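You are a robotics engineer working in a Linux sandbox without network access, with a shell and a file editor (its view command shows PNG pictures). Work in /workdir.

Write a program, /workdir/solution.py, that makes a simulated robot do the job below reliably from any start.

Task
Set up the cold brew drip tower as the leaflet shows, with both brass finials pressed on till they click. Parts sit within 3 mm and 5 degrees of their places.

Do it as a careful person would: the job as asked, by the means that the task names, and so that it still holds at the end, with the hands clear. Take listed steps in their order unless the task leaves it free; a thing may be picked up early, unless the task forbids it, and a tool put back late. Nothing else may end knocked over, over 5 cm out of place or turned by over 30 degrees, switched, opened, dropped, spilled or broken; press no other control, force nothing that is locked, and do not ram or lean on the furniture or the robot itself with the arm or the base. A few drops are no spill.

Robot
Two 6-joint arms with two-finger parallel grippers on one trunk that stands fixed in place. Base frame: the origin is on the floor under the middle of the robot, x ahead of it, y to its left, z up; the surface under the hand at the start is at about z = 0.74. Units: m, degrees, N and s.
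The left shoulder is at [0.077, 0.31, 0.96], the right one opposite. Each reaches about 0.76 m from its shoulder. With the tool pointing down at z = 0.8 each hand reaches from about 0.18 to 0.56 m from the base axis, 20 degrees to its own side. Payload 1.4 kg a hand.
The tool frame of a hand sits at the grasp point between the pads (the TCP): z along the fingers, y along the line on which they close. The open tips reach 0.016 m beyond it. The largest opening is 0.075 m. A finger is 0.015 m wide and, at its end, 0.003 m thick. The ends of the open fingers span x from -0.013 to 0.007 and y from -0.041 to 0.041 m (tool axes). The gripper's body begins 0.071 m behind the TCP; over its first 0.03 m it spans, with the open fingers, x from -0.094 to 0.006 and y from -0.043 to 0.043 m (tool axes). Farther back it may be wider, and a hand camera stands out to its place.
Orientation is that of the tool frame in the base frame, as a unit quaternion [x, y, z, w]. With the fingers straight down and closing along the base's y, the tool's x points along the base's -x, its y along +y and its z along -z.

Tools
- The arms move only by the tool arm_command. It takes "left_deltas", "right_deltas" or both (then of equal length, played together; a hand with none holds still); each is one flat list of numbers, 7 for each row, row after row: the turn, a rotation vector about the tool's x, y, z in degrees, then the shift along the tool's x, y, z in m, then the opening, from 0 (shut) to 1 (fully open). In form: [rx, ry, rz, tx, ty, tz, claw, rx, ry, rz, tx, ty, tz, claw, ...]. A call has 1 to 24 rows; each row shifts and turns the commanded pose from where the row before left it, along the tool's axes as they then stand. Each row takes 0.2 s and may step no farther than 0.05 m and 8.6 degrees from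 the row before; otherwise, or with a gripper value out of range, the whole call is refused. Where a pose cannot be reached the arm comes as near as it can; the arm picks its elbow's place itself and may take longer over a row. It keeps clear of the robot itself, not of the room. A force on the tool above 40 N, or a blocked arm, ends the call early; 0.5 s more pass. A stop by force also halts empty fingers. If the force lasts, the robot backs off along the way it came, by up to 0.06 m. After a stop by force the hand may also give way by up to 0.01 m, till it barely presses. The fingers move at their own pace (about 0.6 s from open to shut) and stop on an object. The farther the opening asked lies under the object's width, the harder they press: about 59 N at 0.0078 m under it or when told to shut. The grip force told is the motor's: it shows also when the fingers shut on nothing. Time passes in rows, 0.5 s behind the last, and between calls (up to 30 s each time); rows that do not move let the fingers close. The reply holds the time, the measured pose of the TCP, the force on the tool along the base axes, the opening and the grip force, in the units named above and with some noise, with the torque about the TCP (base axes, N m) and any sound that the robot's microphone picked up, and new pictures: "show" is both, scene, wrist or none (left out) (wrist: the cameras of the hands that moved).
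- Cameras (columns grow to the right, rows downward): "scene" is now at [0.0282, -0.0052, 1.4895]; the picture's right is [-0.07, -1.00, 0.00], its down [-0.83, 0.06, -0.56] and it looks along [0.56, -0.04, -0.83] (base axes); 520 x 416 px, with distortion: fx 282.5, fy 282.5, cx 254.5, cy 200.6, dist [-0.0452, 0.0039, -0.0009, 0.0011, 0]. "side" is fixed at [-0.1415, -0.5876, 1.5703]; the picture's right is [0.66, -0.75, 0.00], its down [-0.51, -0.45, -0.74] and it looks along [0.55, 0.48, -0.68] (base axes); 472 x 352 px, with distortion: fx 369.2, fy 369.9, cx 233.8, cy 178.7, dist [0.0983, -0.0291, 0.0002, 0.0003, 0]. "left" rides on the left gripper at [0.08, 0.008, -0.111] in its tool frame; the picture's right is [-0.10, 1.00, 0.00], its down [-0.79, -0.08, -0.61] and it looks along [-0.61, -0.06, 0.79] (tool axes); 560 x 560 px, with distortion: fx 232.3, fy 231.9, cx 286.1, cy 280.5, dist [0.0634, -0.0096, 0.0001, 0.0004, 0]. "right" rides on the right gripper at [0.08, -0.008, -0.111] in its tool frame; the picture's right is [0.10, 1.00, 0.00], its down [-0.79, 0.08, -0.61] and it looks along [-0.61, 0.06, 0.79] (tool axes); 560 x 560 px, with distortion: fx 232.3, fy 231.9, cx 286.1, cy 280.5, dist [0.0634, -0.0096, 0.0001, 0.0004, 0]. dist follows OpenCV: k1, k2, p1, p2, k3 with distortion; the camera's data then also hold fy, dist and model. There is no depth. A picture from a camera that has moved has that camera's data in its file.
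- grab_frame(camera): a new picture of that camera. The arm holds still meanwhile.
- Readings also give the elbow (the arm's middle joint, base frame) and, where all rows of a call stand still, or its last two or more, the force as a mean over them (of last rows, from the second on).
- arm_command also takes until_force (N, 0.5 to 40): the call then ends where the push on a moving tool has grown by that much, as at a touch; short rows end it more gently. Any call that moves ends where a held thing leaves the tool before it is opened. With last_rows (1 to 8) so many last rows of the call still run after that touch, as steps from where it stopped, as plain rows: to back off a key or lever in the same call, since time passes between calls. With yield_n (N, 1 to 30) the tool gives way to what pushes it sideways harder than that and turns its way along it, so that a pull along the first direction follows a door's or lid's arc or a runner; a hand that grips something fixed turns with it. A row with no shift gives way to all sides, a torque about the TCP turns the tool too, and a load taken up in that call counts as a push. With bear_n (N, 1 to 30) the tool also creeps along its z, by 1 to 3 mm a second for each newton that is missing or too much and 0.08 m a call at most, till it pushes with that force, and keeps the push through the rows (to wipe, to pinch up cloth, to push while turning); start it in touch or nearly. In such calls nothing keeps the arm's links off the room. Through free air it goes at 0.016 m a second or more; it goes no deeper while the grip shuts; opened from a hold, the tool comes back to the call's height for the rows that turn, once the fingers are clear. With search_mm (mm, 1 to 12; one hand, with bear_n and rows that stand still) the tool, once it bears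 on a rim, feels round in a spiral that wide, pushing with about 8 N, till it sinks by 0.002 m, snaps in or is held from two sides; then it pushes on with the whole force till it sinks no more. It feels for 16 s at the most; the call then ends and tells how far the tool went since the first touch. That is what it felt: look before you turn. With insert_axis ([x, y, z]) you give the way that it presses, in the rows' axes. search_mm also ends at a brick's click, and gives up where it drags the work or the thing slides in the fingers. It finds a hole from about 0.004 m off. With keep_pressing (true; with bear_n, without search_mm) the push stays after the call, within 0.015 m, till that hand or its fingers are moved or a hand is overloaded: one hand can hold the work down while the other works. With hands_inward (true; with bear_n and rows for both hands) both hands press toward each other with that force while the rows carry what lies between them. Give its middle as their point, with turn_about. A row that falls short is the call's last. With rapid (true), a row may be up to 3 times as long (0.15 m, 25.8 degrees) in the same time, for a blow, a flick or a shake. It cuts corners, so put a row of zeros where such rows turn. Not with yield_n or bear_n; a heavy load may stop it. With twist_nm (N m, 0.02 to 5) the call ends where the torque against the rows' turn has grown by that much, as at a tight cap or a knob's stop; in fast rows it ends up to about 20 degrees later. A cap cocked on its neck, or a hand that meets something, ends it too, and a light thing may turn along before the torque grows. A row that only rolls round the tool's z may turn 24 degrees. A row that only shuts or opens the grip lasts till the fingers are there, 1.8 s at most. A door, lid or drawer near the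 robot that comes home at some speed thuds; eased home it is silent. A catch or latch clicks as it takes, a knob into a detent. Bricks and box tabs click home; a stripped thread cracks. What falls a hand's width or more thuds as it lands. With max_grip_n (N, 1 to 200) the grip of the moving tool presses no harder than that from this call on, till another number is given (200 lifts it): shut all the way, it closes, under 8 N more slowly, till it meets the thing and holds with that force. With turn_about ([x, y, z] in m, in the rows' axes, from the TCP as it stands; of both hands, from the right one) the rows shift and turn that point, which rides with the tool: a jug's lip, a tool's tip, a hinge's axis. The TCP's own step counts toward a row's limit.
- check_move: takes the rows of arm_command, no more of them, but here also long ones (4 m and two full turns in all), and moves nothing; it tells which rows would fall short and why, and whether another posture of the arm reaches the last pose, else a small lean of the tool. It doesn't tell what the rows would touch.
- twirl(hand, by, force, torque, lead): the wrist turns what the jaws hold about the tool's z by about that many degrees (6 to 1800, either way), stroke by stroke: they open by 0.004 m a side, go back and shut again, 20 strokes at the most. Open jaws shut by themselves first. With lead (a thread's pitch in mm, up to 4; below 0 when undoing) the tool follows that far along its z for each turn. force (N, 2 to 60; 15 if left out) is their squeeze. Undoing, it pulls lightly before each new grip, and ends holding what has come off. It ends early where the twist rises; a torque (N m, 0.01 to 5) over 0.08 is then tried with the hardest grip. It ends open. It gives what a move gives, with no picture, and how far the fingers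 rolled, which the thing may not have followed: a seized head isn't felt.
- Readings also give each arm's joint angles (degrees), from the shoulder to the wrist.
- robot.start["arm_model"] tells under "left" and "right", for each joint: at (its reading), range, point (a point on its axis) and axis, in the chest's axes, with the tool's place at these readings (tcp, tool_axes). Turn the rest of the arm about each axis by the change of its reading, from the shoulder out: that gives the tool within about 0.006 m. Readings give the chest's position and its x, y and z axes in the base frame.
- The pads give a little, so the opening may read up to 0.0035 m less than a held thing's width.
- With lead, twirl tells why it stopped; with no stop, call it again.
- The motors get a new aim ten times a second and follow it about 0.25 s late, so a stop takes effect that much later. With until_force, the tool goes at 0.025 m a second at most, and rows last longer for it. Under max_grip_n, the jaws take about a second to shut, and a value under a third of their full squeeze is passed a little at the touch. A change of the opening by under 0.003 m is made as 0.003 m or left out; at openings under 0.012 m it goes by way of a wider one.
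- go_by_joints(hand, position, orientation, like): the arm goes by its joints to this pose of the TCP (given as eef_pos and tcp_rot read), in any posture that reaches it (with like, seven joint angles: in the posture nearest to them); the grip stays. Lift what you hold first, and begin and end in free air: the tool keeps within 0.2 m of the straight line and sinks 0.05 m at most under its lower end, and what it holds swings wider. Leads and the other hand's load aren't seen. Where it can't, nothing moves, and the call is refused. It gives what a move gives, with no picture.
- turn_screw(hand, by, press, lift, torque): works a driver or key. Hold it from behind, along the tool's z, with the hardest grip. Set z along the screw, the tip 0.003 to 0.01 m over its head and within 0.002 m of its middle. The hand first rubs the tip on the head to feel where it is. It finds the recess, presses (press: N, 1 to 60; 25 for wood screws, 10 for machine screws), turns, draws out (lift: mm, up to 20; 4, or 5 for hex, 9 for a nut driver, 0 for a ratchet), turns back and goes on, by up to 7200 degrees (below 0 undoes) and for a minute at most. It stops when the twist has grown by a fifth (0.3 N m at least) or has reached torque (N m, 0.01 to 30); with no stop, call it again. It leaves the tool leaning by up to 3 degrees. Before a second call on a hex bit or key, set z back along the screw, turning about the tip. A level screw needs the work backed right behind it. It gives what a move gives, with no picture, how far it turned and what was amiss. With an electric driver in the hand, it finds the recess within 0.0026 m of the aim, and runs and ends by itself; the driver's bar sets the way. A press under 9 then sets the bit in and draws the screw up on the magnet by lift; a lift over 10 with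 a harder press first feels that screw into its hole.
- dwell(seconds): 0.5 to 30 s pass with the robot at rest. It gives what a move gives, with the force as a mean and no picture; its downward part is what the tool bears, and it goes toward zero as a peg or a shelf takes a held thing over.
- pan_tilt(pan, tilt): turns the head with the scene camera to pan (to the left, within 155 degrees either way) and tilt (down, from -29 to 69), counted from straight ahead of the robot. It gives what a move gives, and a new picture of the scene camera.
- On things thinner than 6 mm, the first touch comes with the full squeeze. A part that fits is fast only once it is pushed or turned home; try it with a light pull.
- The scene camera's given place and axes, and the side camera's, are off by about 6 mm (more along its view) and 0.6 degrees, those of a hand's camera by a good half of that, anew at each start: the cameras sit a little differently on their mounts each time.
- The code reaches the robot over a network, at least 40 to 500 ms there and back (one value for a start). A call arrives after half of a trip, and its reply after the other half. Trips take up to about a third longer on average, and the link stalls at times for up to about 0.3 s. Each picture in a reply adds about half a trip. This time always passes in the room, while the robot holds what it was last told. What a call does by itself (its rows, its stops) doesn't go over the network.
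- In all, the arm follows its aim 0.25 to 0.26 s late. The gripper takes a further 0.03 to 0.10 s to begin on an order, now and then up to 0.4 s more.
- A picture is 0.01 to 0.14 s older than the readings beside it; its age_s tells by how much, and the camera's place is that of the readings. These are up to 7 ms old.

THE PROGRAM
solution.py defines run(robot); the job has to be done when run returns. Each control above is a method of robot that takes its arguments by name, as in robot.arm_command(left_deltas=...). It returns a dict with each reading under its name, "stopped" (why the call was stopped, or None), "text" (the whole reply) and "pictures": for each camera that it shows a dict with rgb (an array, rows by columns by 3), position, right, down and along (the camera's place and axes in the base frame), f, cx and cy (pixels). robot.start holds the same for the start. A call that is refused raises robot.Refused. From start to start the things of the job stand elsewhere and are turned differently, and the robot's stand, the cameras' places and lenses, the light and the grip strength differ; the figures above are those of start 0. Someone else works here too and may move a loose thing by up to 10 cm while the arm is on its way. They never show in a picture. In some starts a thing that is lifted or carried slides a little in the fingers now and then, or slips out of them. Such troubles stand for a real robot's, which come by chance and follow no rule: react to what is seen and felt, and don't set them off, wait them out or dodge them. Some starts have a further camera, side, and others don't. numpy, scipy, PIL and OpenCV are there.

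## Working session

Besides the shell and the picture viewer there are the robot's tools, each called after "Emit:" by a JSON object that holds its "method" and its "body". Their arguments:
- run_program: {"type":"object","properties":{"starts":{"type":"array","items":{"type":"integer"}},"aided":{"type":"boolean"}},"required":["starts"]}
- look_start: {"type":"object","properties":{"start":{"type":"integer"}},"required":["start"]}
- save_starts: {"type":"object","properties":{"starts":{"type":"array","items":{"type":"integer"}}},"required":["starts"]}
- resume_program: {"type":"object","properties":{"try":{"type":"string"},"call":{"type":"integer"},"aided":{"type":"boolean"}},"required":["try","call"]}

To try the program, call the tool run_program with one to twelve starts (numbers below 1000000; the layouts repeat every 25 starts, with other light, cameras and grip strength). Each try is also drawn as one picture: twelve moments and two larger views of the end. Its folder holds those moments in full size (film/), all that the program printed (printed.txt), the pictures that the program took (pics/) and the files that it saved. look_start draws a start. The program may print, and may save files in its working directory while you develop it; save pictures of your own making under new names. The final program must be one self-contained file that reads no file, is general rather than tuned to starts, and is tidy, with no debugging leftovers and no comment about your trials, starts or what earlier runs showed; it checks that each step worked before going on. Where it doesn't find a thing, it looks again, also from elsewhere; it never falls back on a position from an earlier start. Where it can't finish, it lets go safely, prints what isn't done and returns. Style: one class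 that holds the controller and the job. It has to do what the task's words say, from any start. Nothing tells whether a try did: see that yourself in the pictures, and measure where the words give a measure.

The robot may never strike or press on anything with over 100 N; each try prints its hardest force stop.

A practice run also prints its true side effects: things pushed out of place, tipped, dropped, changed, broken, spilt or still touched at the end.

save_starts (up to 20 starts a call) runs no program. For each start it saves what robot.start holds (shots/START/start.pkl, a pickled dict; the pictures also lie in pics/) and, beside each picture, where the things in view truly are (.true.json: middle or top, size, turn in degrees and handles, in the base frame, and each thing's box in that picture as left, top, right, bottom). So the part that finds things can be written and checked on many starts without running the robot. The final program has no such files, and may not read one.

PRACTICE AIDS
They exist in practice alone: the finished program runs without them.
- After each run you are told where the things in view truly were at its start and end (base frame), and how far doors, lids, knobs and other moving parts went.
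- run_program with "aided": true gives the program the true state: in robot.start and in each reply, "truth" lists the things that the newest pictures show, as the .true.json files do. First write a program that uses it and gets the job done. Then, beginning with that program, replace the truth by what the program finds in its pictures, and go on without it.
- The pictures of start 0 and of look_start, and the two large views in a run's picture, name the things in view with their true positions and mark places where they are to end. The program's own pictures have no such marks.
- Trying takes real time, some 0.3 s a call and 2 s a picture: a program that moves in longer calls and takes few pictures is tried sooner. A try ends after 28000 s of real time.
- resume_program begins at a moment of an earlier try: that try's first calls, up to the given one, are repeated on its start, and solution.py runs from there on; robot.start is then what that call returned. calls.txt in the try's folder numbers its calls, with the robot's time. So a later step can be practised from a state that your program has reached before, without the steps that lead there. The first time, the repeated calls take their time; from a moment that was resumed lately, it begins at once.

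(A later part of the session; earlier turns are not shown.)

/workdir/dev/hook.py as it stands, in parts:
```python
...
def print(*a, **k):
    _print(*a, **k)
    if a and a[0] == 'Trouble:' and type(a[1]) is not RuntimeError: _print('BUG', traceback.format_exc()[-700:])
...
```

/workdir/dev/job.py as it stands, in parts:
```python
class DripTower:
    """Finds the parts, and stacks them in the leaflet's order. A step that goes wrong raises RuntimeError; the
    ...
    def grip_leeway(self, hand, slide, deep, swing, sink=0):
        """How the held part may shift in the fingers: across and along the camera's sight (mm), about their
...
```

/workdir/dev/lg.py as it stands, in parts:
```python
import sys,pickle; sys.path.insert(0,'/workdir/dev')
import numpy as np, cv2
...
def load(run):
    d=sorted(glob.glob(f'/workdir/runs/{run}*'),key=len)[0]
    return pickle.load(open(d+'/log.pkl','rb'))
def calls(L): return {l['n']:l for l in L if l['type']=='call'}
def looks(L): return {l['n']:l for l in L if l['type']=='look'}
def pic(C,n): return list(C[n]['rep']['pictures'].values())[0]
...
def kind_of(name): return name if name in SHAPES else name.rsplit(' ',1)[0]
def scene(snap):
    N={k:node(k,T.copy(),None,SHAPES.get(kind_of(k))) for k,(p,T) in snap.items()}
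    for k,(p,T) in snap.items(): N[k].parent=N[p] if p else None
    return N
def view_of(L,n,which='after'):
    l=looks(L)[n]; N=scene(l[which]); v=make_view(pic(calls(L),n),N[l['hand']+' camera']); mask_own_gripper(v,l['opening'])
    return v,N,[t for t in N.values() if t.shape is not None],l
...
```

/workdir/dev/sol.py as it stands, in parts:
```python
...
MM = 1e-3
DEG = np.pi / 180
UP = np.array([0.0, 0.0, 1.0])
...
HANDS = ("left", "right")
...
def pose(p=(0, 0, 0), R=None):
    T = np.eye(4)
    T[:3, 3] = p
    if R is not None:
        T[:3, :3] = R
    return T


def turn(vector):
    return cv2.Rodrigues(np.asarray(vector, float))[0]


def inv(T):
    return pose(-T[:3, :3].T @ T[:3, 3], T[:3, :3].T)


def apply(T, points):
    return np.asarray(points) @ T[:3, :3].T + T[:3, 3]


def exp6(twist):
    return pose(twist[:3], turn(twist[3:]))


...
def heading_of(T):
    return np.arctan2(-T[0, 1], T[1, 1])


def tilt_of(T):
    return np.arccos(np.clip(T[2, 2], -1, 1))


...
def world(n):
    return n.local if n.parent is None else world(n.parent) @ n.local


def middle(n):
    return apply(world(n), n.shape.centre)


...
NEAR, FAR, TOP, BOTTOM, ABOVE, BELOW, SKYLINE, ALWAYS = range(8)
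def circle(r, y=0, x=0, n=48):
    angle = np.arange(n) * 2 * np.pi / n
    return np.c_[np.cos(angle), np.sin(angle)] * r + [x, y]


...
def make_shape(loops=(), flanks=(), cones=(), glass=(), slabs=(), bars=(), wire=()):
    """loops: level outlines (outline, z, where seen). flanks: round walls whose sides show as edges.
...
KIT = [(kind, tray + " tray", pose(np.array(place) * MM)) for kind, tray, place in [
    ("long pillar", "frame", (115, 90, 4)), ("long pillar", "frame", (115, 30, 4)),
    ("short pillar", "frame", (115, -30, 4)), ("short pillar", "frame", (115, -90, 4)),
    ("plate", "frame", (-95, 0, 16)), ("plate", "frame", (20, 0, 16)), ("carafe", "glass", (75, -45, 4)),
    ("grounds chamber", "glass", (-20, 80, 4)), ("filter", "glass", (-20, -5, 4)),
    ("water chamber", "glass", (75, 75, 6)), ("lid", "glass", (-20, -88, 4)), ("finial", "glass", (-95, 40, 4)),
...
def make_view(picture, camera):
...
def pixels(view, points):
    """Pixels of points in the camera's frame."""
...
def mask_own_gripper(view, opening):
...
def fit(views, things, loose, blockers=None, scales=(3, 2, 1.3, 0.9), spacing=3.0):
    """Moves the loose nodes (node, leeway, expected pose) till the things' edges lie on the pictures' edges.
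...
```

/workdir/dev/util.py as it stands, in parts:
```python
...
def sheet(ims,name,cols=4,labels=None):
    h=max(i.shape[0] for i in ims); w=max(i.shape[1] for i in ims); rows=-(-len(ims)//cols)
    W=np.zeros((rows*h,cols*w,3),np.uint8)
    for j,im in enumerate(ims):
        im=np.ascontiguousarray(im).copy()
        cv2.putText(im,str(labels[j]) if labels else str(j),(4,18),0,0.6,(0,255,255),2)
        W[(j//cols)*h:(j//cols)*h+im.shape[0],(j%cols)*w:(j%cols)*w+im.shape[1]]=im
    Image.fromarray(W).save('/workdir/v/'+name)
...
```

View /workdir/v/a.png

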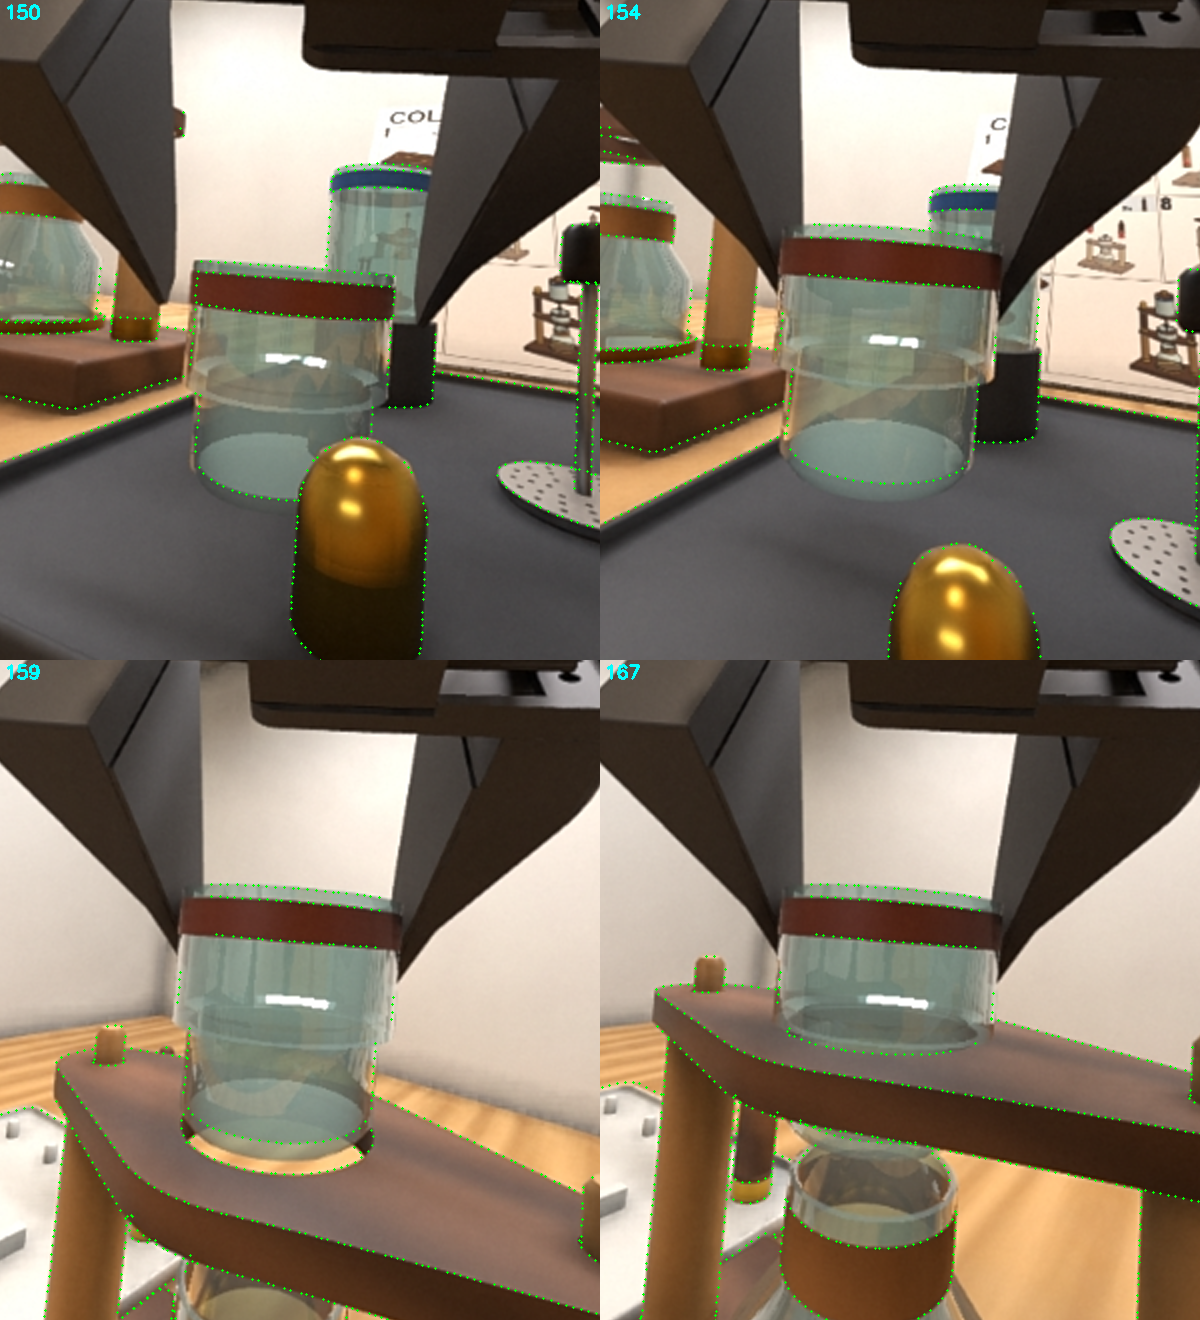

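```bash
cd /workdir; cat > dev/t_scan.py <<'E'
import sys; sys.path.insert(0,'/workdir/dev')
from lg import *
import pickle
kind=sys.argv[1]; cases=[]
for run in [r.split('/')[-1] for a in ('020','024') for r in sorted(glob.glob(f'/workdir/runs/{a}*'))]:
    L=load(run); C=calls(L); got=[]
    for n,l in looks(L).items():
        for name,(par,T) in l['after'].items():
            if kind_of(name)==kind and par in ('glass tray','base') and l['count'].get(name,0)>90 and l['match'][name]>0.5:
                N=scene(l['after']); part=N[name]
                if par=='glass tray': part.local=pose([k for k in KIT if k[0]==kind][0][2][:3,3],pose(R=turn(UP*heading_of(part.local)))[:3,:3])
                eye=apply(inv(world(part)),world(N[l['hand']+' camera'])[:3,3])
                if np.linalg.norm(eye)<0.22 and par=='glass tray': got.append((n,l,N,name,eye))
    for n,l,N,name,eye in got[:: max(1,len(got)//4)]:
        v=make_view(pic(C,n),N[l['hand']+' camera']); mask_own_gripper(v,l['opening'])
        cases.append((v,N,[t for t in N.values() if t.shape is not None],name,eye))
print(len(cases),'views; elevation',np.percentile([np.arctan2(c[4][2],np.hypot(*c[4][:2]))/DEG for c in cases],[0,25,50,75,100]))
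pickle.dump(cases,open(f'/tmp/cases_{kind.split()[0]}.pkl','wb'))
E
cat > dev/t_scan2.py <<'E'
import sys; sys.path.insert(0,'/workdir/dev')
from lg import *
cases=pickle.load(open(f'/tmp/cases_{sys.argv[1]}.pkl','rb')); rs=np.arange(*map(float,sys.argv[2].split(':'))); zs=np.arange(*map(float,sys.argv[3].split(':'))); side=dict(NEAR=NEAR,FAR=FAR)[sys.argv[4]]
# edge strength across each circle, averaged over views
acc=np.zeros((len(zs),len(rs))); 
for v,N,things,name,eye in cases:
    sm=cv2.GaussianBlur(v.image,(0,0),0.6); gx,gy=cv2.Sobel(sm,-1,1,0)/8,cv2.Sobel(sm,-1,0,1)/8; lev=2.5+0.03*sm.mean(2)
    M=inv(world(v.camera))@world(N[name]); a0=np.arctan2(eye[1],eye[0])+(0 if side==NEAR else np.pi); ang=a0+np.linspace(-1.0,1.0,31)
    R,Z,A=np.meshgrid(rs*MM,zs*MM,ang,indexing='xy'); P=np.stack([R*np.cos(A),R*np.sin(A),Z],-1); Q=np.stack([R*np.cos(A+.01),R*np.sin(A+.01),Z],-1)
    uv=pixels(v,apply(M,P)); t=pixels(v,apply(M,Q))-uv; t/=np.linalg.norm(t,axis=-1,keepdims=True); f=uv.reshape(-1,31,2).astype(np.float32)
    g=cv2.remap(gx,f,None,cv2.INTER_LINEAR).reshape(*uv.shape[:3],3)*-t[...,1:2]+cv2.remap(gy,f,None,cv2.INTER_LINEAR).reshape(*uv.shape[:3],3)*t[...,:1]
    c=np.linalg.norm(g,axis=-1)/cv2.remap(lev,f,None,cv2.INTER_LINEAR).reshape(uv.shape[:3]); acc+=(c**2/(c**2+4)).mean(-1)
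acc/=len(cases)
im=cv2.applyColorMap(np.uint8(np.clip(acc[::-1]/0.6,0,1)*255),cv2.COLORMAP_TURBO); k=5
im=cv2.resize(im,None,fx=k,fy=k,interpolation=cv2.INTER_NEAREST)
for i,z in enumerate(zs):
    if abs(z/10-round(z/10))<1e-6: cv2.putText(im,str(int(z)),(0,(len(zs)-1-i)*k+k),0,0.4,(255,255,255),1); cv2.line(im,(25,(len(zs)-1-i)*k+2),(35,(len(zs)-1-i)*k+2),(255,255,255))
for i,r in enumerate(rs):
    if abs(r/5-round(r/5))<1e-6: cv2.putText(im,str(int(r)),(i*k-5,12),0,0.4,(255,255,255),1); cv2.line(im,(i*k+2,14),(i*k+2,im.shape[0]),(128,128,128))
cv2.imwrite(f'/tmp/scan_{sys.argv[1]}_{sys.argv[4]}.png',im)
from scipy.ndimage import maximum_filter
for i,j in zip(*np.nonzero((acc==maximum_filter(acc,5))&(acc>0.12))): print(f'r {rs[j]:.1f} z {zs[i]:.1f} {acc[i,j]:.2f}',end='; ')
print()
E
python3 dev/t_scan.py "grounds chamber"; python3 dev/t_scan.py "carafe"; python3 dev/t_scan2.py grounds 15:34:0.5 -5:66:0.5 NEAR; python3 dev/t_scan2.py grounds 15:34:0.5 -5:66:0.5 FAR;  python3 dev/t_scan2.py carafe 15:42:0.5 -5:92:0.5 NEAR; python3 - <<'E'
import cv2,numpy as np
ims=[cv2.imread(f'/tmp/scan_{k}.png') for k in ('grounds_NEAR','grounds_FAR','carafe_NEAR')]
H=max(i.shape[0] for i in ims); cv2.imwrite('/workdir/v/a.png',np.hstack([np.pad(i,((H-i.shape[0],0),(0,10),(0,0))) for i in ims]))
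E
```

```text
44 views; elevation [29.6 33.9 36.7 38.6 45. ]
31 views; elevation [39.1 40.1 40.7 42.6 44.6]


r 32.5 z 2.5 0.54; r 38.0 z 9.0 0.48; r 38.5 z 17.5 0.19; r 36.5 z 35.0 0.15; r 37.5 z 36.5 0.14; r 38.0 z 39.5 0.15; r 38.5 z 43.5 0.15; r 41.5 z 48.5 0.15; r 41.5 z 53.5 0.16; r 23.0 z 63.0 0.91; r 27.0 z 76.5 0.14; r 29.0 z 78.0 0.14; r 39.0 z 78.0 0.22; r 33.5 z 78.5 0.16; r 23.0 z 79.5 0.88; r 39.5 z 82.5 0.25; r 41.5 z 83.0 0.24; r 36.0 z 84.5 0.43; r 20.5 z 85.0 0.68; r 39.0 z 85.5 0.40; r 15.0 z 88.5 0.38; r 35.5 z 90.0 0.35; r 21.5 z 90.5 0.41; r 15.0 z 91.5 0.38; r 32.5 z 91.5 0.27; r 41.5 z 91.5 0.31; /workdir/dev/t_scan2.py:12: RuntimeWarning: invalid value encountered in divide
  c=np.linalg.norm(g,axis=-1)/cv2.remap(lev,f,None,cv2.INTER_LINEAR).reshape(uv.shape[:3]); acc+=(c**2/(c**2+4)).mean(-1)
/workdir/dev/t_scan2.py:14: RuntimeWarning: invalid value encountered in cast
  im=cv2.applyColorMap(np.uint8(np.clip(acc[::-1]/0.6,0,1)*255),cv2.COLORMAP_TURBO); k=5
/workdir/dev/t_scan2.py:12: RuntimeWarning: invalid value encountered in divide
  c=np.linalg.norm(g,axis=-1)/cv2.remap(lev,f,None,cv2.INTER_LINEAR).reshape(uv.shape[:3]); acc+=(c**2/(c**2+4)).mean(-1)
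/workdir/dev/t_scan2.py:14: RuntimeWarning: invalid value encountered in cast
  im=cv2.applyColorMap(np.uint8(np.clip(acc[::-1]/0.6,0,1)*255),cv2.COLORMAP_TURBO); k=5
```

View /workdir/v/a.png

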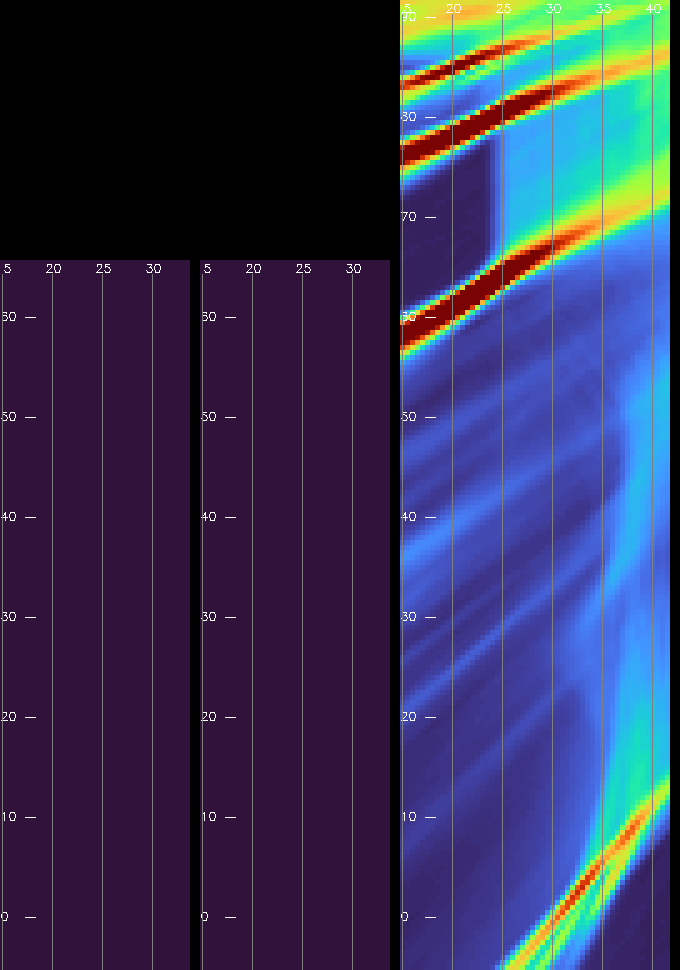

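```bash
cd /workdir; sed -i 's/reshape(uv.shape\[:3\]); acc/reshape(uv.shape[:3]).clip(1); acc/; s/k=5$/k=int(sys.argv[5])/; s/abs(z\/10-round(z\/10))/abs(z\/5-round(z\/5))/; s/acc\[::-1\]\/0.6/acc[::-1]\/0.5/' dev/t_scan2.py; python3 dev/t_scan2.py grounds 17:32:0.25 -4:30:0.25 NEAR 6 | cut -c1-600; python3 dev/t_scan2.py grounds 17:32:0.25 -4:30:0.25 FAR 6| cut -c1-600;  python3 dev/t_scan2.py carafe 27:40:0.25 -4:12:0.25 NEAR 6; python3 - <<'E'
import cv2,numpy as np
ims=[cv2.imread(f'/tmp/scan_{k}.png') for k in ('grounds_NEAR','grounds_FAR','carafe_NEAR')]
H=max(i.shape[0] for i in ims); cv2.imwrite('/workdir/v/a.png',np.hstack([np.pad(i,((H-i.shape[0],0),(0,10),(0,0))) for i in ims]))
import sys; sys.path.insert(0,'/workdir/dev')
from lg import *
ims=[]
for run in ('024_start77','024_start86','024_start76','024_start84','024_start81','024_start79'):
    L=load(run); K=looks(L); ns=[n for n,l in K.items() if l['part'] and 'grounds' in l['part'] and l['after'].get(l['part'],(0,))[0] in HANDS]
    v,N,th,l=view_of(L,ns[1]); c=pixels(v,apply(inv(world(v.camera)),middle(N[l['part']]))).astype(int)
    ims.append(cv2.resize(v.image[c[1]-80:c[1]+80,c[0]-70:c[0]+70][::-1,::-1].astype(np.uint8),None,fx=3,fy=3,interpolation=cv2.INTER_CUBIC))
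sheet(ims,'b.png',3,range(6))
E
```

```text
r 21.0 z -2.0 0.23; r 22.8 z 0.8 0.24; r 21.8 z 2.5 0.56; r 26.0 z 3.8 0.29; r 27.2 z 7.5 0.48; r 26.5 z 15.0 0.14; r 17.0 z 21.8 0.14; r 19.5 z 23.8 0.13; r 29.2 z 25.5 0.40; r 25.5 z 25.8 0.28; r 23.2 z 28.2 0.21; r 25.8 z 28.5 0.23; r 26.8 z 29.2 0.23; 
r 31.8 z -2.2 0.20; r 23.2 z 3.5 0.27; r 22.2 z 4.2 0.27; r 17.0 z 21.0 0.24; r 31.8 z 23.2 0.43; r 26.5 z 25.5 0.46; r 29.8 z 29.8 0.28; r 31.0 z 29.8 0.28; 
r 30.8 z -2.2 0.30; r 32.8 z 2.8 0.54; r 36.5 z 4.8 0.37; r 37.8 z 8.5 0.49; 
```

View /workdir/v/a.png

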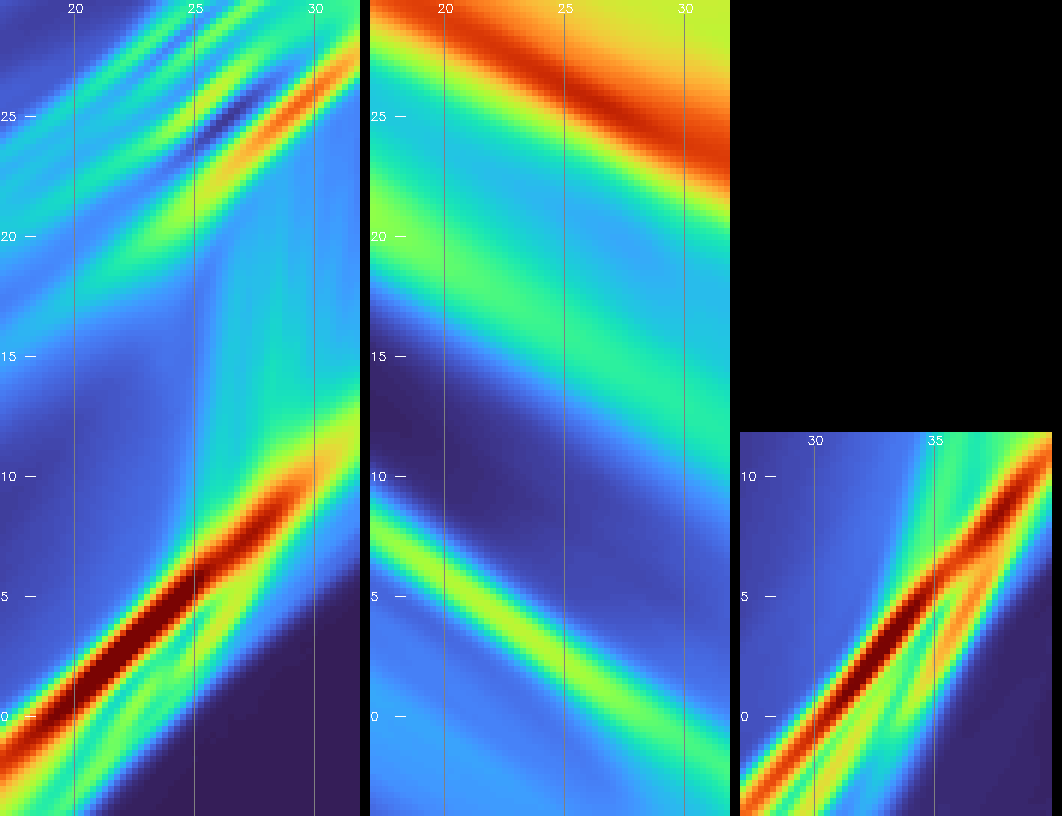

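View /workdir/v/b.png

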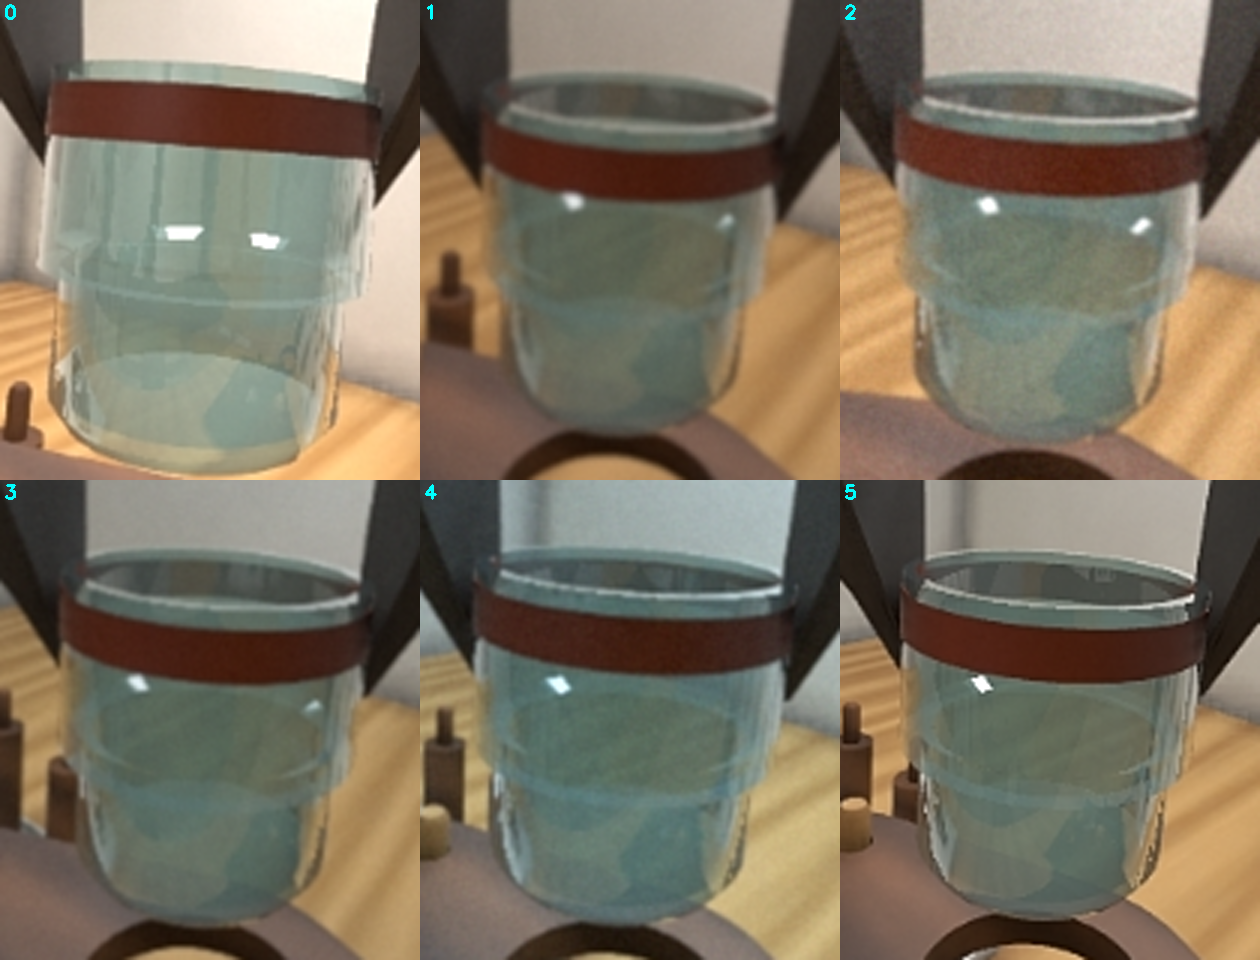

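```bash
cd /workdir; cat > dev/t_held.py <<'E'
import sys; sys.path.insert(0,'/workdir/dev')
from lg import *
KINDS = {'small carafe':'carafe','grounds chamber':'grounds chamber','water chamber':'water chamber'}
cases={}
for run in [r.split('/')[-1] for a in ('020','022','024') for r in sorted(glob.glob(f'/workdir/runs/{a}*'))]:
    L=load(run); C=calls(L); cnt={}
    for n,l in looks(L).items():
        p=l['part']; hand=l['hand']
        if not (p in l['after'] and l['after'][p][0]==hand and kind_of(p) in KINDS.values()): continue
        kind=kind_of(p); tr=[t for t in l['truth'] if KINDS.get(t['name'])==kind]; tb=[t for t in l['truth'] if t['name']=='drip tower base']
        N=scene(l['after'])
        if not tr or not tb or l['match'][p]<0.5 or abs((inv(world(N['base']))@world(N[p]))[1,3])>0.02: continue
        cnt[p]=cnt.get(p,-1)+1
        if cnt[p] not in (0,1,4,6): continue
        cases.setdefault(kind,[]).append(dict(run=run,n=n,l=l,pic={k:v for k,v in pic(C,n).items()},true=np.array(tr[0]['centre'])-tb[0]['centre'],tilt=tr[0]['tilt'],foot=tr[0]['foot_top_z'][0],k=cnt[p]))
pickle.dump(cases,open('/tmp/held.pkl','wb')); print({k:len(v) for k,v in cases.items()})
out=[]
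for c in cases['water chamber']:
    if c['k']==0:
        N=scene(c['l']['after']); v=make_view(c['pic'],N[c['l']['hand']+' camera']); p=c['l']['part']
        out.append((v,N,None,p,apply(inv(world(N[p])),world(v.camera)[:3,3])))
pickle.dump(out,open('/tmp/cases_water.pkl','wb'))
E
python3 dev/t_held.py; python3 dev/t_scan2.py water 0:32:0.25 -4:50:0.25 NEAR 4 | cut -c1-700; python3 dev/t_scan2.py water 0:32:0.25 -4:50:0.25 FAR 4| cut -c1-600; python3 dev/t_scan2.py carafe 27:40:0.25 -4:12:0.25 FAR 4;  python3 - <<'E'
import cv2,numpy as np
import sys; sys.path.insert(0,'/workdir/dev')
from lg import *
ims=[cv2.imread(f'/tmp/scan_{k}.png') for k in ('water_NEAR','water_FAR','carafe_FAR')]
cs=pickle.load(open('/tmp/cases_water.pkl','rb')); v,N,_,p,_=cs[-5]; c=pixels(v,apply(inv(world(v.camera)),middle(N[p]))).astype(int)
ims.append(cv2.resize(v.image[max(c[1]-120,0):c[1]+120,c[0]-65:c[0]+65][::-1,::-1,::-1].astype(np.uint8),None,fx=3.5,fy=3.5,interpolation=cv2.INTER_CUBIC))
H=max(i.shape[0] for i in ims); cv2.imwrite('/workdir/v/a.png',np.hstack([np.pad(i,((H-i.shape[0],0),(0,10),(0,0))) for i in ims]))
E
```

```text
{'carafe': 78, 'grounds chamber': 111, 'water chamber': 79}
r 0.2 z -4.0 0.25; r 1.5 z -4.0 0.25; r 10.5 z -4.0 0.23; r 27.5 z -4.0 0.27; r 23.0 z -2.8 0.12; r 24.0 z -1.5 0.12; r 1.2 z -0.8 0.87; r 27.5 z 1.0 0.13; r 7.2 z 1.8 0.23; r 20.0 z 1.8 0.13; r 29.2 z 2.0 0.13; r 0.5 z 2.2 0.56; r 14.5 z 2.5 0.14; r 1.5 z 3.0 0.56; r 27.8 z 3.5 0.13; r 23.0 z 5.2 0.13; r 0.5 z 5.5 0.25; r 27.0 z 5.5 0.15; r 20.8 z 5.8 0.14; r 21.5 z 6.8 0.14; r 19.2 z 7.0 0.14; r 22.2 z 7.0 0.14; r 28.0 z 7.0 0.15; r 23.2 z 7.8 0.14; r 16.8 z 8.2 0.19; r 0.2 z 8.8 0.20; r 17.8 z 9.0 0.19; r 5.8 z 9.2 0.28; r 25.2 z 9.8 0.16; r 4.0 z 10.2 0.21; r 12.2 z 11.0 0.51; r 20.0 z 11.0 0.18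; r 24.5 z 11.5 0.16; r 14.0 z 12.5 0.51; r 21.8 z 12.5 0.18; r 15.5 z 13.8 0.50; r 29.0 z 13.
r 11.5 z -4.0 0.31; r 23.0 z -4.0 0.20; r 0.2 z -1.8 0.81; r 27.0 z -1.8 0.14; r 25.0 z -0.5 0.14; r 2.8 z -0.2 0.59; r 31.8 z -0.2 0.15; r 18.2 z 0.2 0.17; r 29.8 z 0.5 0.15; r 21.0 z 0.8 0.14; r 0.5 z 1.5 0.56; r 31.0 z 1.5 0.15; r 28.8 z 3.0 0.15; r 14.2 z 4.0 0.16; r 0.5 z 5.0 0.25; r 12.2 z 5.0 0.16; r 11.2 z 6.0 0.16; r 14.8 z 6.0 0.17; r 12.8 z 7.2 0.17; r 11.8 z 8.0 0.17; r 0.2 z 8.5 0.20; r 10.0 z 9.8 0.16; r 0.2 z 16.0 0.35; r 4.0 z 20.2 0.24; r 24.8 z 22.5 0.13; r 23.8 z 38.8 0.29; r 31.2 z 39.2 0.16; r 27.5 z 41.2 0.18; r 3.0 z 48.0 0.17; r 1.8 z 48.5 0.17; 
r 35.0 z 3.2 0.40; r 34.0 z 4.0 0.40; /workdir/dev/t_scan2.py:10: RuntimeWarning: invalid value encountered in divide
  uv=pixels(v,apply(M,P)); t=pixels(v,apply(M,Q))-uv; t/=np.linalg.norm(t,axis=-1,keepdims=True); f=uv.reshape(-1,31,2).astype(np.float32)
/workdir/dev/t_scan2.py:14: RuntimeWarning: invalid value encountered in cast
  im=cv2.applyColorMap(np.uint8(np.clip(acc[::-1]/0.5,0,1)*255),cv2.COLORMAP_TURBO); k=int(sys.argv[5])
/workdir/dev/t_scan2.py:10: RuntimeWarning: invalid value encountered in divide
  uv=pixels(v,apply(M,P)); t=pixels(v,apply(M,Q))-uv; t/=np.linalg.norm(t,axis=-1,keepdims=True); f=uv.reshape(-1,31,2).astype(np.float32)
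/workdir/dev/t_scan2.py:14: RuntimeWarning: invalid value encountered in cast
  im=cv2.applyColorMap(np.uint8(np.clip(acc[::-1]/0.5,0,1)*255),cv2.COLORMAP_TURBO); k=int(sys.argv[5])
```

View /workdir/v/a.png

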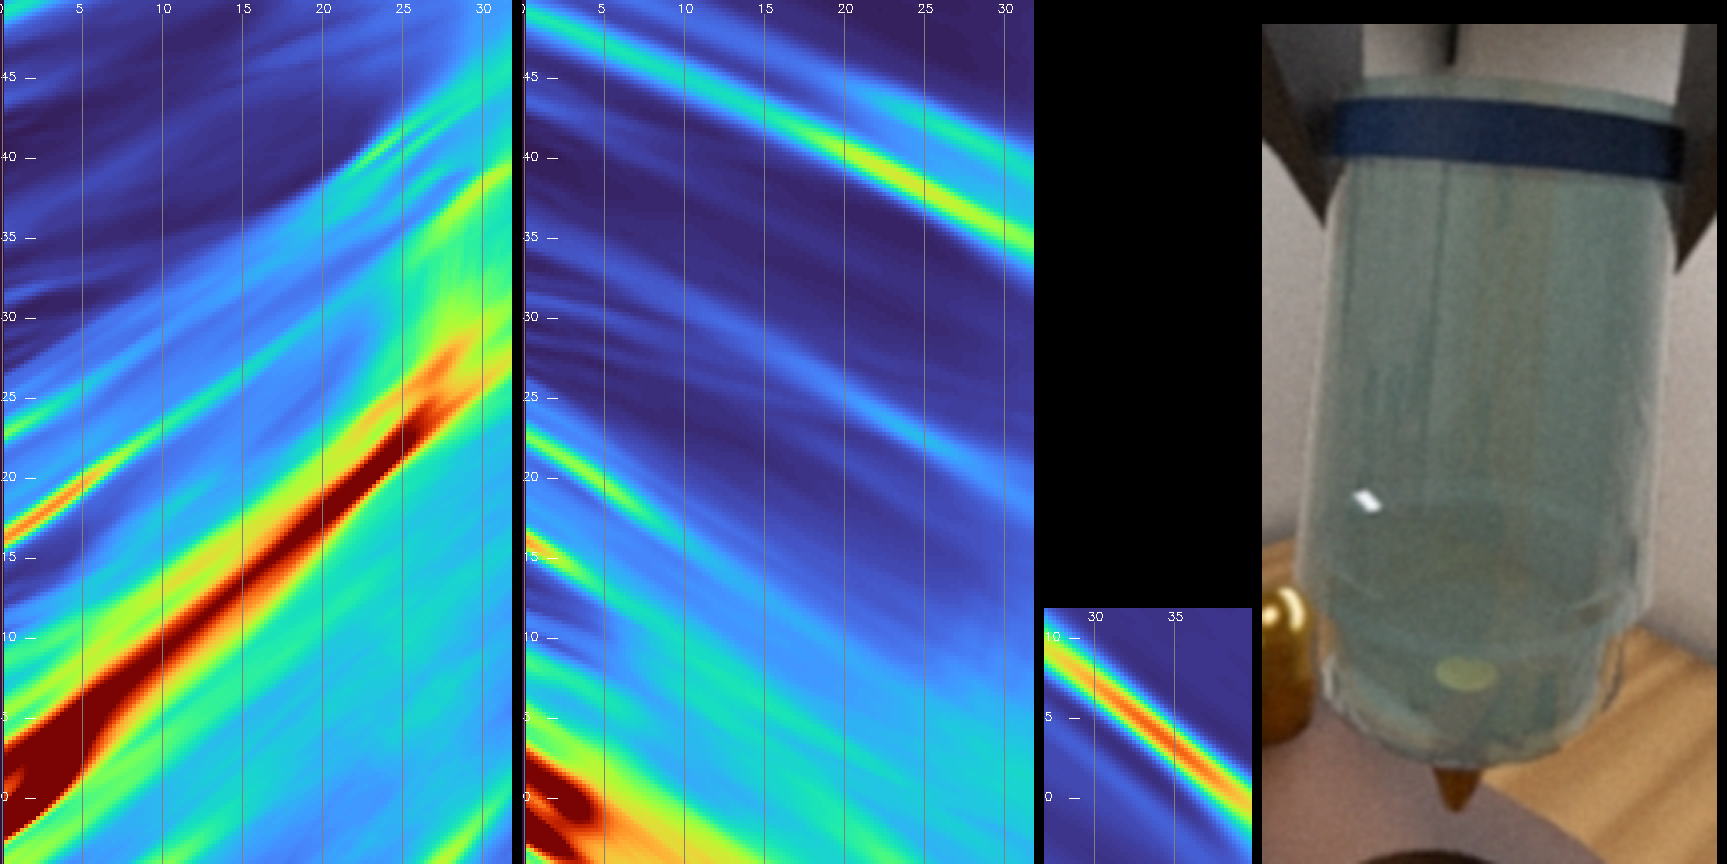

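```bash
cd /workdir; cat > dev/t_var.py <<'E'
import sys; sys.path.insert(0,'/workdir/dev')
from lg import *
cases=pickle.load(open('/tmp/held.pkl','rb'))
G=dict(loops=[(circle(29.65), 47.85, NEAR), (circle(29.55), 56.6, NEAR), (circle(29.4), 59.5, SKYLINE)],flanks=[(29.6, 48, 29.6, 56), (29.2, 27, 29.2, 48), (25.5, 3, 25.5, 22)],glass=[(25, 0, 25, 24), (29, 24, 29, 60)])
Cf=dict(loops=[(circle(23.1), 62.9, NEAR), (circle(23.2), 79.75, NEAR),(circle(20.8), 85.3, SKYLINE)],flanks=[(23.2, 63, 23.2, 79), (35.9, 4, 35.9, 38)],glass=[(36, 0, 36, 42), (36, 42, 22, 62), (23, 62, 23, 85)])
W=dict(loops=[(circle(23.8), 20.9, NEAR), (circle(29.5), 102.85, NEAR), (circle(29.4), 111.6, NEAR),(circle(29), 114.6, SKYLINE)],flanks=[(29.5, 103, 29.5, 111), (28.8, 42, 28.8, 103), (25.2, 23, 25.2, 34)],glass=[(2, 0, 7, 20), (25, 20, 25, 38), (29, 38, 29, 115)])
def mk(B,loops=(),flanks=()): return make_shape(loops=B['loops']+[(circle(r),z,s) for r,z,s in loops],flanks=B['flanks']+list(flanks),glass=B['glass'])
exec(open('/tmp/variants.py').read())
kind=sys.argv[1]
for name,shape in V[kind].items():
    E=[]
    for i,c in enumerate(cases[kind]):
        l=c['l']; p=l['part']; hand=l['hand']; N=scene(l['after']); v=make_view(c['pic'],N[hand+' camera']); mask_own_gripper(v,l['opening']); things=[t for t in N.values() if t.shape is not None]
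        part=N[p]; part.kind=kind; part.shape=shape; J=DripTower.__new__(DripTower); J.arms={hand:SimpleNamespace(held=part,camera=N[hand+' camera'],tool=N[hand])}
        rng=np.random.default_rng(i); part.local=part.local@exp6(J.grip_leeway(hand,1,0.3,1)@rng.normal(size=6)); home=part.local
        r=fit([v],[part],[(part,J.grip_leeway(hand,2,0.7,1.5),home)],things)
        base=world(N['base']); H={'carafe':85,'grounds chamber':60,'water chamber':115}[kind]*MM; cc=apply(world(part),[0,0,H/2])
        e=(cc-base[:3,3]-c['true'])/MM; T=N[hand].local; fw=T[:3,2]*[1,1,0]; fw/=np.linalg.norm(fw)
        E.append([e@fw,e@np.cross(UP,fw),(cc[2]-0.758-c['true'][2])/MM,tilt_of(world(part))/DEG-c['tilt'],r.match[p],r.count[p]])
    E=np.array(E); xy=np.hypot(E[:,0],E[:,1])
    print(f'{name:14s} mean',E[:,:4].mean(0).round(2).tolist(),'sd',E[:,:4].std(0).round(2).tolist(),'xy p90 %.1f max %.1f match %.2f min %.2f n %.0f'%(np.percentile(xy,90),xy.max(),E[:,4].mean(),E[:,4].min(),E[:,5].mean()),flush=True)
E
cat > /tmp/variants.py <<'E'
V={'grounds chamber':{'old':mk(G,[(24.8,2.6,NEAR)]),'inner':mk(G,[(22.9,3.5,NEAR)]),'both':mk(G,[(24.8,2.6,NEAR),(22.9,3.5,NEAR)]),'both+sh':mk(G,[(24.8,2.6,NEAR),(22.9,3.5,NEAR),(29.2,25.5,NEAR)]),
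 'both+sh+far':mk(G,[(24.8,2.6,NEAR),(22.9,3.5,ABOVE),(29.2,25.5,NEAR)]),'in+sh+far':mk(G,[(22.9,3.5,ABOVE),(29.2,25.5,NEAR)])},
'carafe':{'old':mk(Cf,[(36.4,4.35,NEAR)]),'inner':mk(Cf,[(33.8,4.1,NEAR)]),'both':mk(Cf,[(36.4,4.35,NEAR),(33.8,4.1,NEAR)]),'both+far':mk(Cf,[(36.4,4.35,NEAR),(33.8,4.1,ABOVE)])},
'water chamber':{'old':mk(W),'disc':mk(W,[(5,19.7,ABOVE)]),'disc+cone':mk(W,[(5,19.7,ABOVE)],[(1.5,0,4,9)]),'disc+cone+tip':mk(W,[(5,19.7,ABOVE),(1.5,0,NEAR)],[(1.5,0,4,9)])}}
E
python3 dev/t_var.py "grounds chamber" & python3 dev/t_var.py carafe > /tmp/c.txt; python3 dev/t_var.py "water chamber" >> /tmp/c.txt; wait; cat /tmp/c.txt
```

```text
old            mean [-0.08, 0.13, 0.05, 0.19] sd [1.33, 0.49, 0.63, 0.81] xy p90 1.7 max 6.4 match 0.79 min 0.68 n 131
inner          mean [-0.13, 0.11, -0.1, 0.46] sd [1.43, 0.48, 0.59, 1.05] xy p90 2.1 max 6.2 match 0.77 min 0.57 n 130
both           mean [0.11, 0.14, -0.09, 0.3] sd [1.3, 0.49, 0.64, 0.86] xy p90 1.6 max 6.4 match 0.75 min 0.58 n 149
both+sh        mean [0.41, 0.15, -0.05, 0.16] sd [1.23, 0.48, 0.56, 0.75] xy p90 1.5 max 6.8 match 0.69 min 0.54 n 185
both+sh+far    mean [0.45, 0.13, -0.01, 0.18] sd [1.23, 0.47, 0.57, 0.72] xy p90 1.5 max 6.8 match 0.63 min 0.48 n 212
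in+sh+far      mean [0.53, 0.13, -0.04, 0.24] sd [1.27, 0.47, 0.58, 0.8] xy p90 1.6 max 6.8 match 0.64 min 0.46 n 193
old            mean [-0.27, 0.1, 0.08, 0.04] sd [1.38, 0.43, 0.83, 0.96] xy p90 1.4 max 6.1 match 0.65 min 0.50 n 154
inner          mean [-1.25, -0.01, 0.14, 0.73] sd [1.82, 0.55, 0.82, 1.19] xy p90 3.3 max 6.9 match 0.58 min 0.45 n 151
both           mean [-0.52, 0.1, 0.06, 0.17] sd [1.45, 0.42, 0.84, 1.07] xy p90 2.3 max 6.2 match 0.55 min 0.42 n 199
both+far       mean [-0.4, 0.07, 0.08, 0.04] sd [1.46, 0.42, 0.82, 0.83] xy p90 1.5 max 6.8 match 0.51 min 0.38 n 250
old            mean [-0.11, 0.33, 0.45, -0.21] sd [1.41, 0.76, 0.65, 1.04] xy p90 2.8 max 3.7 match 0.72 min 0.56 n 172
disc           mean [-0.27, 0.3, 0.4, -0.25] sd [1.24, 0.74, 0.64, 1.01] xy p90 2.2 max 3.6 match 0.69 min 0.54 n 185
disc+cone      mean [-0.25, 0.3, 0.37, -0.21] sd [1.29, 0.74, 0.63, 0.97] xy p90 2.2 max 3.7 match 0.67 min 0.53 n 193
disc+cone+tip  mean [-0.26, 0.29, 0.35, -0.19] sd [1.21, 0.75, 0.63, 0.95] xy p90 2.1 max 3.7 match 0.67 min 0.52 n 195
```

```bash
cd /workdir; python3 - <<'E'
import sys; sys.path.insert(0,'/workdir/dev')
from lg import *
cases=pickle.load(open('/tmp/held.pkl','rb'))
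for kind,cs in cases.items():
    by={}
    for c in cs:
        l=c['l']; N=scene(l['after']); part=N[l['part']]; base=world(N['base']); H={'carafe':85,'grounds chamber':60,'water chamber':115}[kind]*MM; cc=apply(world(part),[0,0,H/2])
        e=(cc-base[:3,3]-c['true'])/MM; T=N[l['hand']].local; fw=T[:3,2]*[1,1,0]; fw/=np.linalg.norm(fw)
        by.setdefault(c['run'],[]).append([e@fw,(cc[2]-0.758-c['true'][2])/MM,tilt_of(world(part))/DEG,c['tilt'],np.degrees(np.arccos(-T[2,2]))])
    print(kind)
    for r,v in by.items():
        v=np.mean(v,0)
        if abs(v[0])>1.3 or abs(v[1])>1.3: print('  ',r,'fw %.1f z %.1f tilt %.1f true %.1f pitch %.0f'%tuple(v))
E
```

```text
carafe
   020_start31 fw -1.3 z 0.8 tilt 0.5 true 0.3 pitch 40
   020_start34 fw 5.4 z -4.5 tilt 2.8 true 3.0 pitch 42
   024_start81 fw -2.0 z 0.4 tilt 0.8 true 0.7 pitch 40
grounds chamber
   020_start31 fw -1.3 z 0.2 tilt 0.1 true 0.0 pitch 41
   020_start34 fw -1.5 z 0.5 tilt 0.4 true 0.2 pitch 40
   020_start36 fw -1.4 z 0.4 tilt 0.3 true 0.2 pitch 40
   020_start39 fw -1.4 z -0.1 tilt 0.2 true 0.0 pitch 45
   020_start44 fw 4.2 z 1.0 tilt 1.1 true 1.8 pitch 53
   024_start77 fw 4.2 z 1.2 tilt 0.6 true 1.8 pitch 53
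water chamber
   020_start30 fw 1.5 z 0.1 tilt 0.5 true 1.0 pitch 51
   020_start35 fw 3.1 z -1.9 tilt 0.3 true 4.0 pitch 52
   020_start66 fw -2.1 z 0.8 tilt 0.5 true 1.3 pitch 49
```

```bash
cd /workdir; python3 - <<'E'
import sys; sys.path.insert(0,'/workdir/dev')
from lg import *
for run in ('024_start77','020_start44'):
    L=load(run); K=looks(L); b0=[t for t in L[0]['rep']['truth'] if t['name']=='drip tower base'][0]['centre']
    for n,l in K.items():
        p=l['part']
        if p and 'grounds' in p and p in l['after']:
            N=scene(l['after']); tr=[t for t in l['truth'] if t['name']=='grounds chamber']
            if not tr: continue
            c=apply(world(N[p]),[0,0,0.03]); e=(c-world(N['base'])[:3,3]-[0,0,0.018]-(np.array(tr[0]['centre'])-b0))/MM
            T=inv(N[l['hand']].local)@world(N[p])
            print(run,n,l['after'][p][0],'err',e,'tilt %.1f'%(tilt_of(world(N[p]))/DEG),tr[0]['tilt'],'grip pt in tool',apply(T,[0,0,0.05])/MM,'m %.2f'%l['match'][p], 'open %.1f'%(l['opening']/MM))
E
```

```text
024_start77 133 glass tray err [-1.5  0.3  0. ] tilt 0.1 0 grip pt in tool [44.6 -1.7 95. ] m 0.72 open 74.8
024_start77 135 glass tray err [28.3  6.2  0. ] tilt 0.1 0 grip pt in tool [11.7  0.8 44.1] m 0.19 open 74.8
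024_start77 146 None err [-2.2  0.5  0.7] tilt 0.2 0 grip pt in tool [69.2 -0.2 84.5] m 0.77 open 74.8
024_start77 148 None err [-1.6  0.7 -0.1] tilt 0.4 0 grip pt in tool [12.6  0.3 43.2] m 0.76 open 74.8
024_start77 150 None err [2.5 1.8 0.1] tilt 0.2 0 grip pt in tool [ 0.8 -1.  14.2] m 0.69 open 74.8
024_start77 154 right err [1.5 0.5 1.2] tilt 1.2 1 grip pt in tool [ 0.3 -0.5 -0.7] m 0.73 open 57.8
024_start77 157 right err [1.8 2.  1.7] tilt 0.5 2 grip pt in tool [ 0.3 -0.1 -0.8] m 0.70 open 57.8
024_start77 159 right err [2.4 1.8 1.3] tilt 0.1 2 grip pt in tool [ 0.2  0.1 -0.8] m 0.70 open 57.8
024_start77 161 right err [3.4 2.1 1.5] tilt 0.4 2 grip pt in tool [ 0.1 -0.2 -0.8] m 0.72 open 57.8
024_start77 163 right err [5.  1.2 1. ] tilt 1.4 2 grip pt in tool [ 0.6  0.3 -0.6] m 0.77 open 57.8
024_start77 165 right err [4.8 2.  0.7] tilt 1.1 2 grip pt in tool [ 0.6  0.2 -0.6] m 0.78 open 57.8
024_start77 167 right err [5.5 2.6 0.8] tilt 0.4 1 grip pt in tool [ 0.2  0.  -0.8] m 0.73 open 57.8
024_start77 169 right err [5.5 2.3 1.3] tilt 0.5 1 grip pt in tool [ 0.3 -0.1 -0.8] m 0.75 open 57.8
024_start77 171 right err [4.2 2.9 0.9] tilt 1.2 0 grip pt in tool [ 0.3  0.3 -0.8] m 0.77 open 57.8
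024_start77 176 base err [ 1.   0.4 -0.1] tilt 0.1 0 grip pt in tool [12.5 -0.5 44. ] m 0.81 open 75.0
020_start44 135 glass tray err [ 1.4 -0.8  0. ] tilt 0.1 0 grip pt in tool [49.8 -0.5 92.6] m 0.75 open 74.9
020_start44 137 glass tray err [32.3 -5.9  0. ] tilt 0.1 0 grip pt in tool [ 9.3  0.1 45.7] m 0.16 open 74.9
020_start44 148 None err [ 1.2 -1.4  0.6] tilt 0.1 0 grip pt in tool [69.  -1.9 83.7] m 0.75 open 74.9
020_start44 150 None err [ 7.6  0.4 -1.2] tilt 0.3 0 grip pt in tool [10.3  1.1 49. ] m 0.74 open 74.9
020_start44 152 None err [6.2 0.8 0.3] tilt 0.4 0 grip pt in tool [ 3.2 -0.1  8.1] m 0.72 open 74.9
020_start44 156 right err [4.7 0.4 1.7] tilt 1.4 1 grip pt in tool [-0.2  0.5 -1.8] m 0.76 open 57.2
020_start44 159 right err [1.  2.  1.4] tilt 1.0 2 grip pt in tool [ 0.2  0.6 -1.7] m 0.64 open 57.2
020_start44 161 right err [1.8 2.4 1.1] tilt 0.9 2 grip pt in tool [-0.2  0.6 -1.9] m 0.70 open 57.2
020_start44 163 right err [1.8 2.1 1.7] tilt 0.1 2 grip pt in tool [-0.1  0.4 -1.9] m 0.70 open 57.2
020_start44 165 right err [3.1 2.1 1.9] tilt 1.0 2 grip pt in tool [-0.5  0.5 -2.1] m 0.71 open 57.2
020_start44 167 right err [4.8 3.  0.7] tilt 1.7 2 grip pt in tool [ 0.3  0.4 -1.7] m 0.75 open 57.2
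020_start44 169 right err [4.3 2.8 0.7] tilt 1.1 2 grip pt in tool [ 0.2  0.4 -1.8] m 0.75 open 57.2
020_start44 171 right err [5.4 3.7 1. ] tilt 0.8 1 grip pt in tool [-0.4  0.4 -2. ] m 0.75 open 57.2
020_start44 173 right err [4.1 2.8 1.4] tilt 0.8 1 grip pt in tool [-0.2  0.3 -1.9] m 0.75 open 57.2
020_start44 175 right err [4.  1.9 1.4] tilt 1.0 1 grip pt in tool [-0.2  0.2 -1.9] m 0.76 open 57.2
020_start44 177 right err [3.4 2.5 1.1] tilt 0.9 1 grip pt in tool [-0.2  0.3 -1.9] m 0.75 open 57.2
020_start44 182 base err [ 1.   0.2 -0.1] tilt 0.0 0 grip pt in tool [11.5 -0.8 39.8] m 0.83 open 74.9
```

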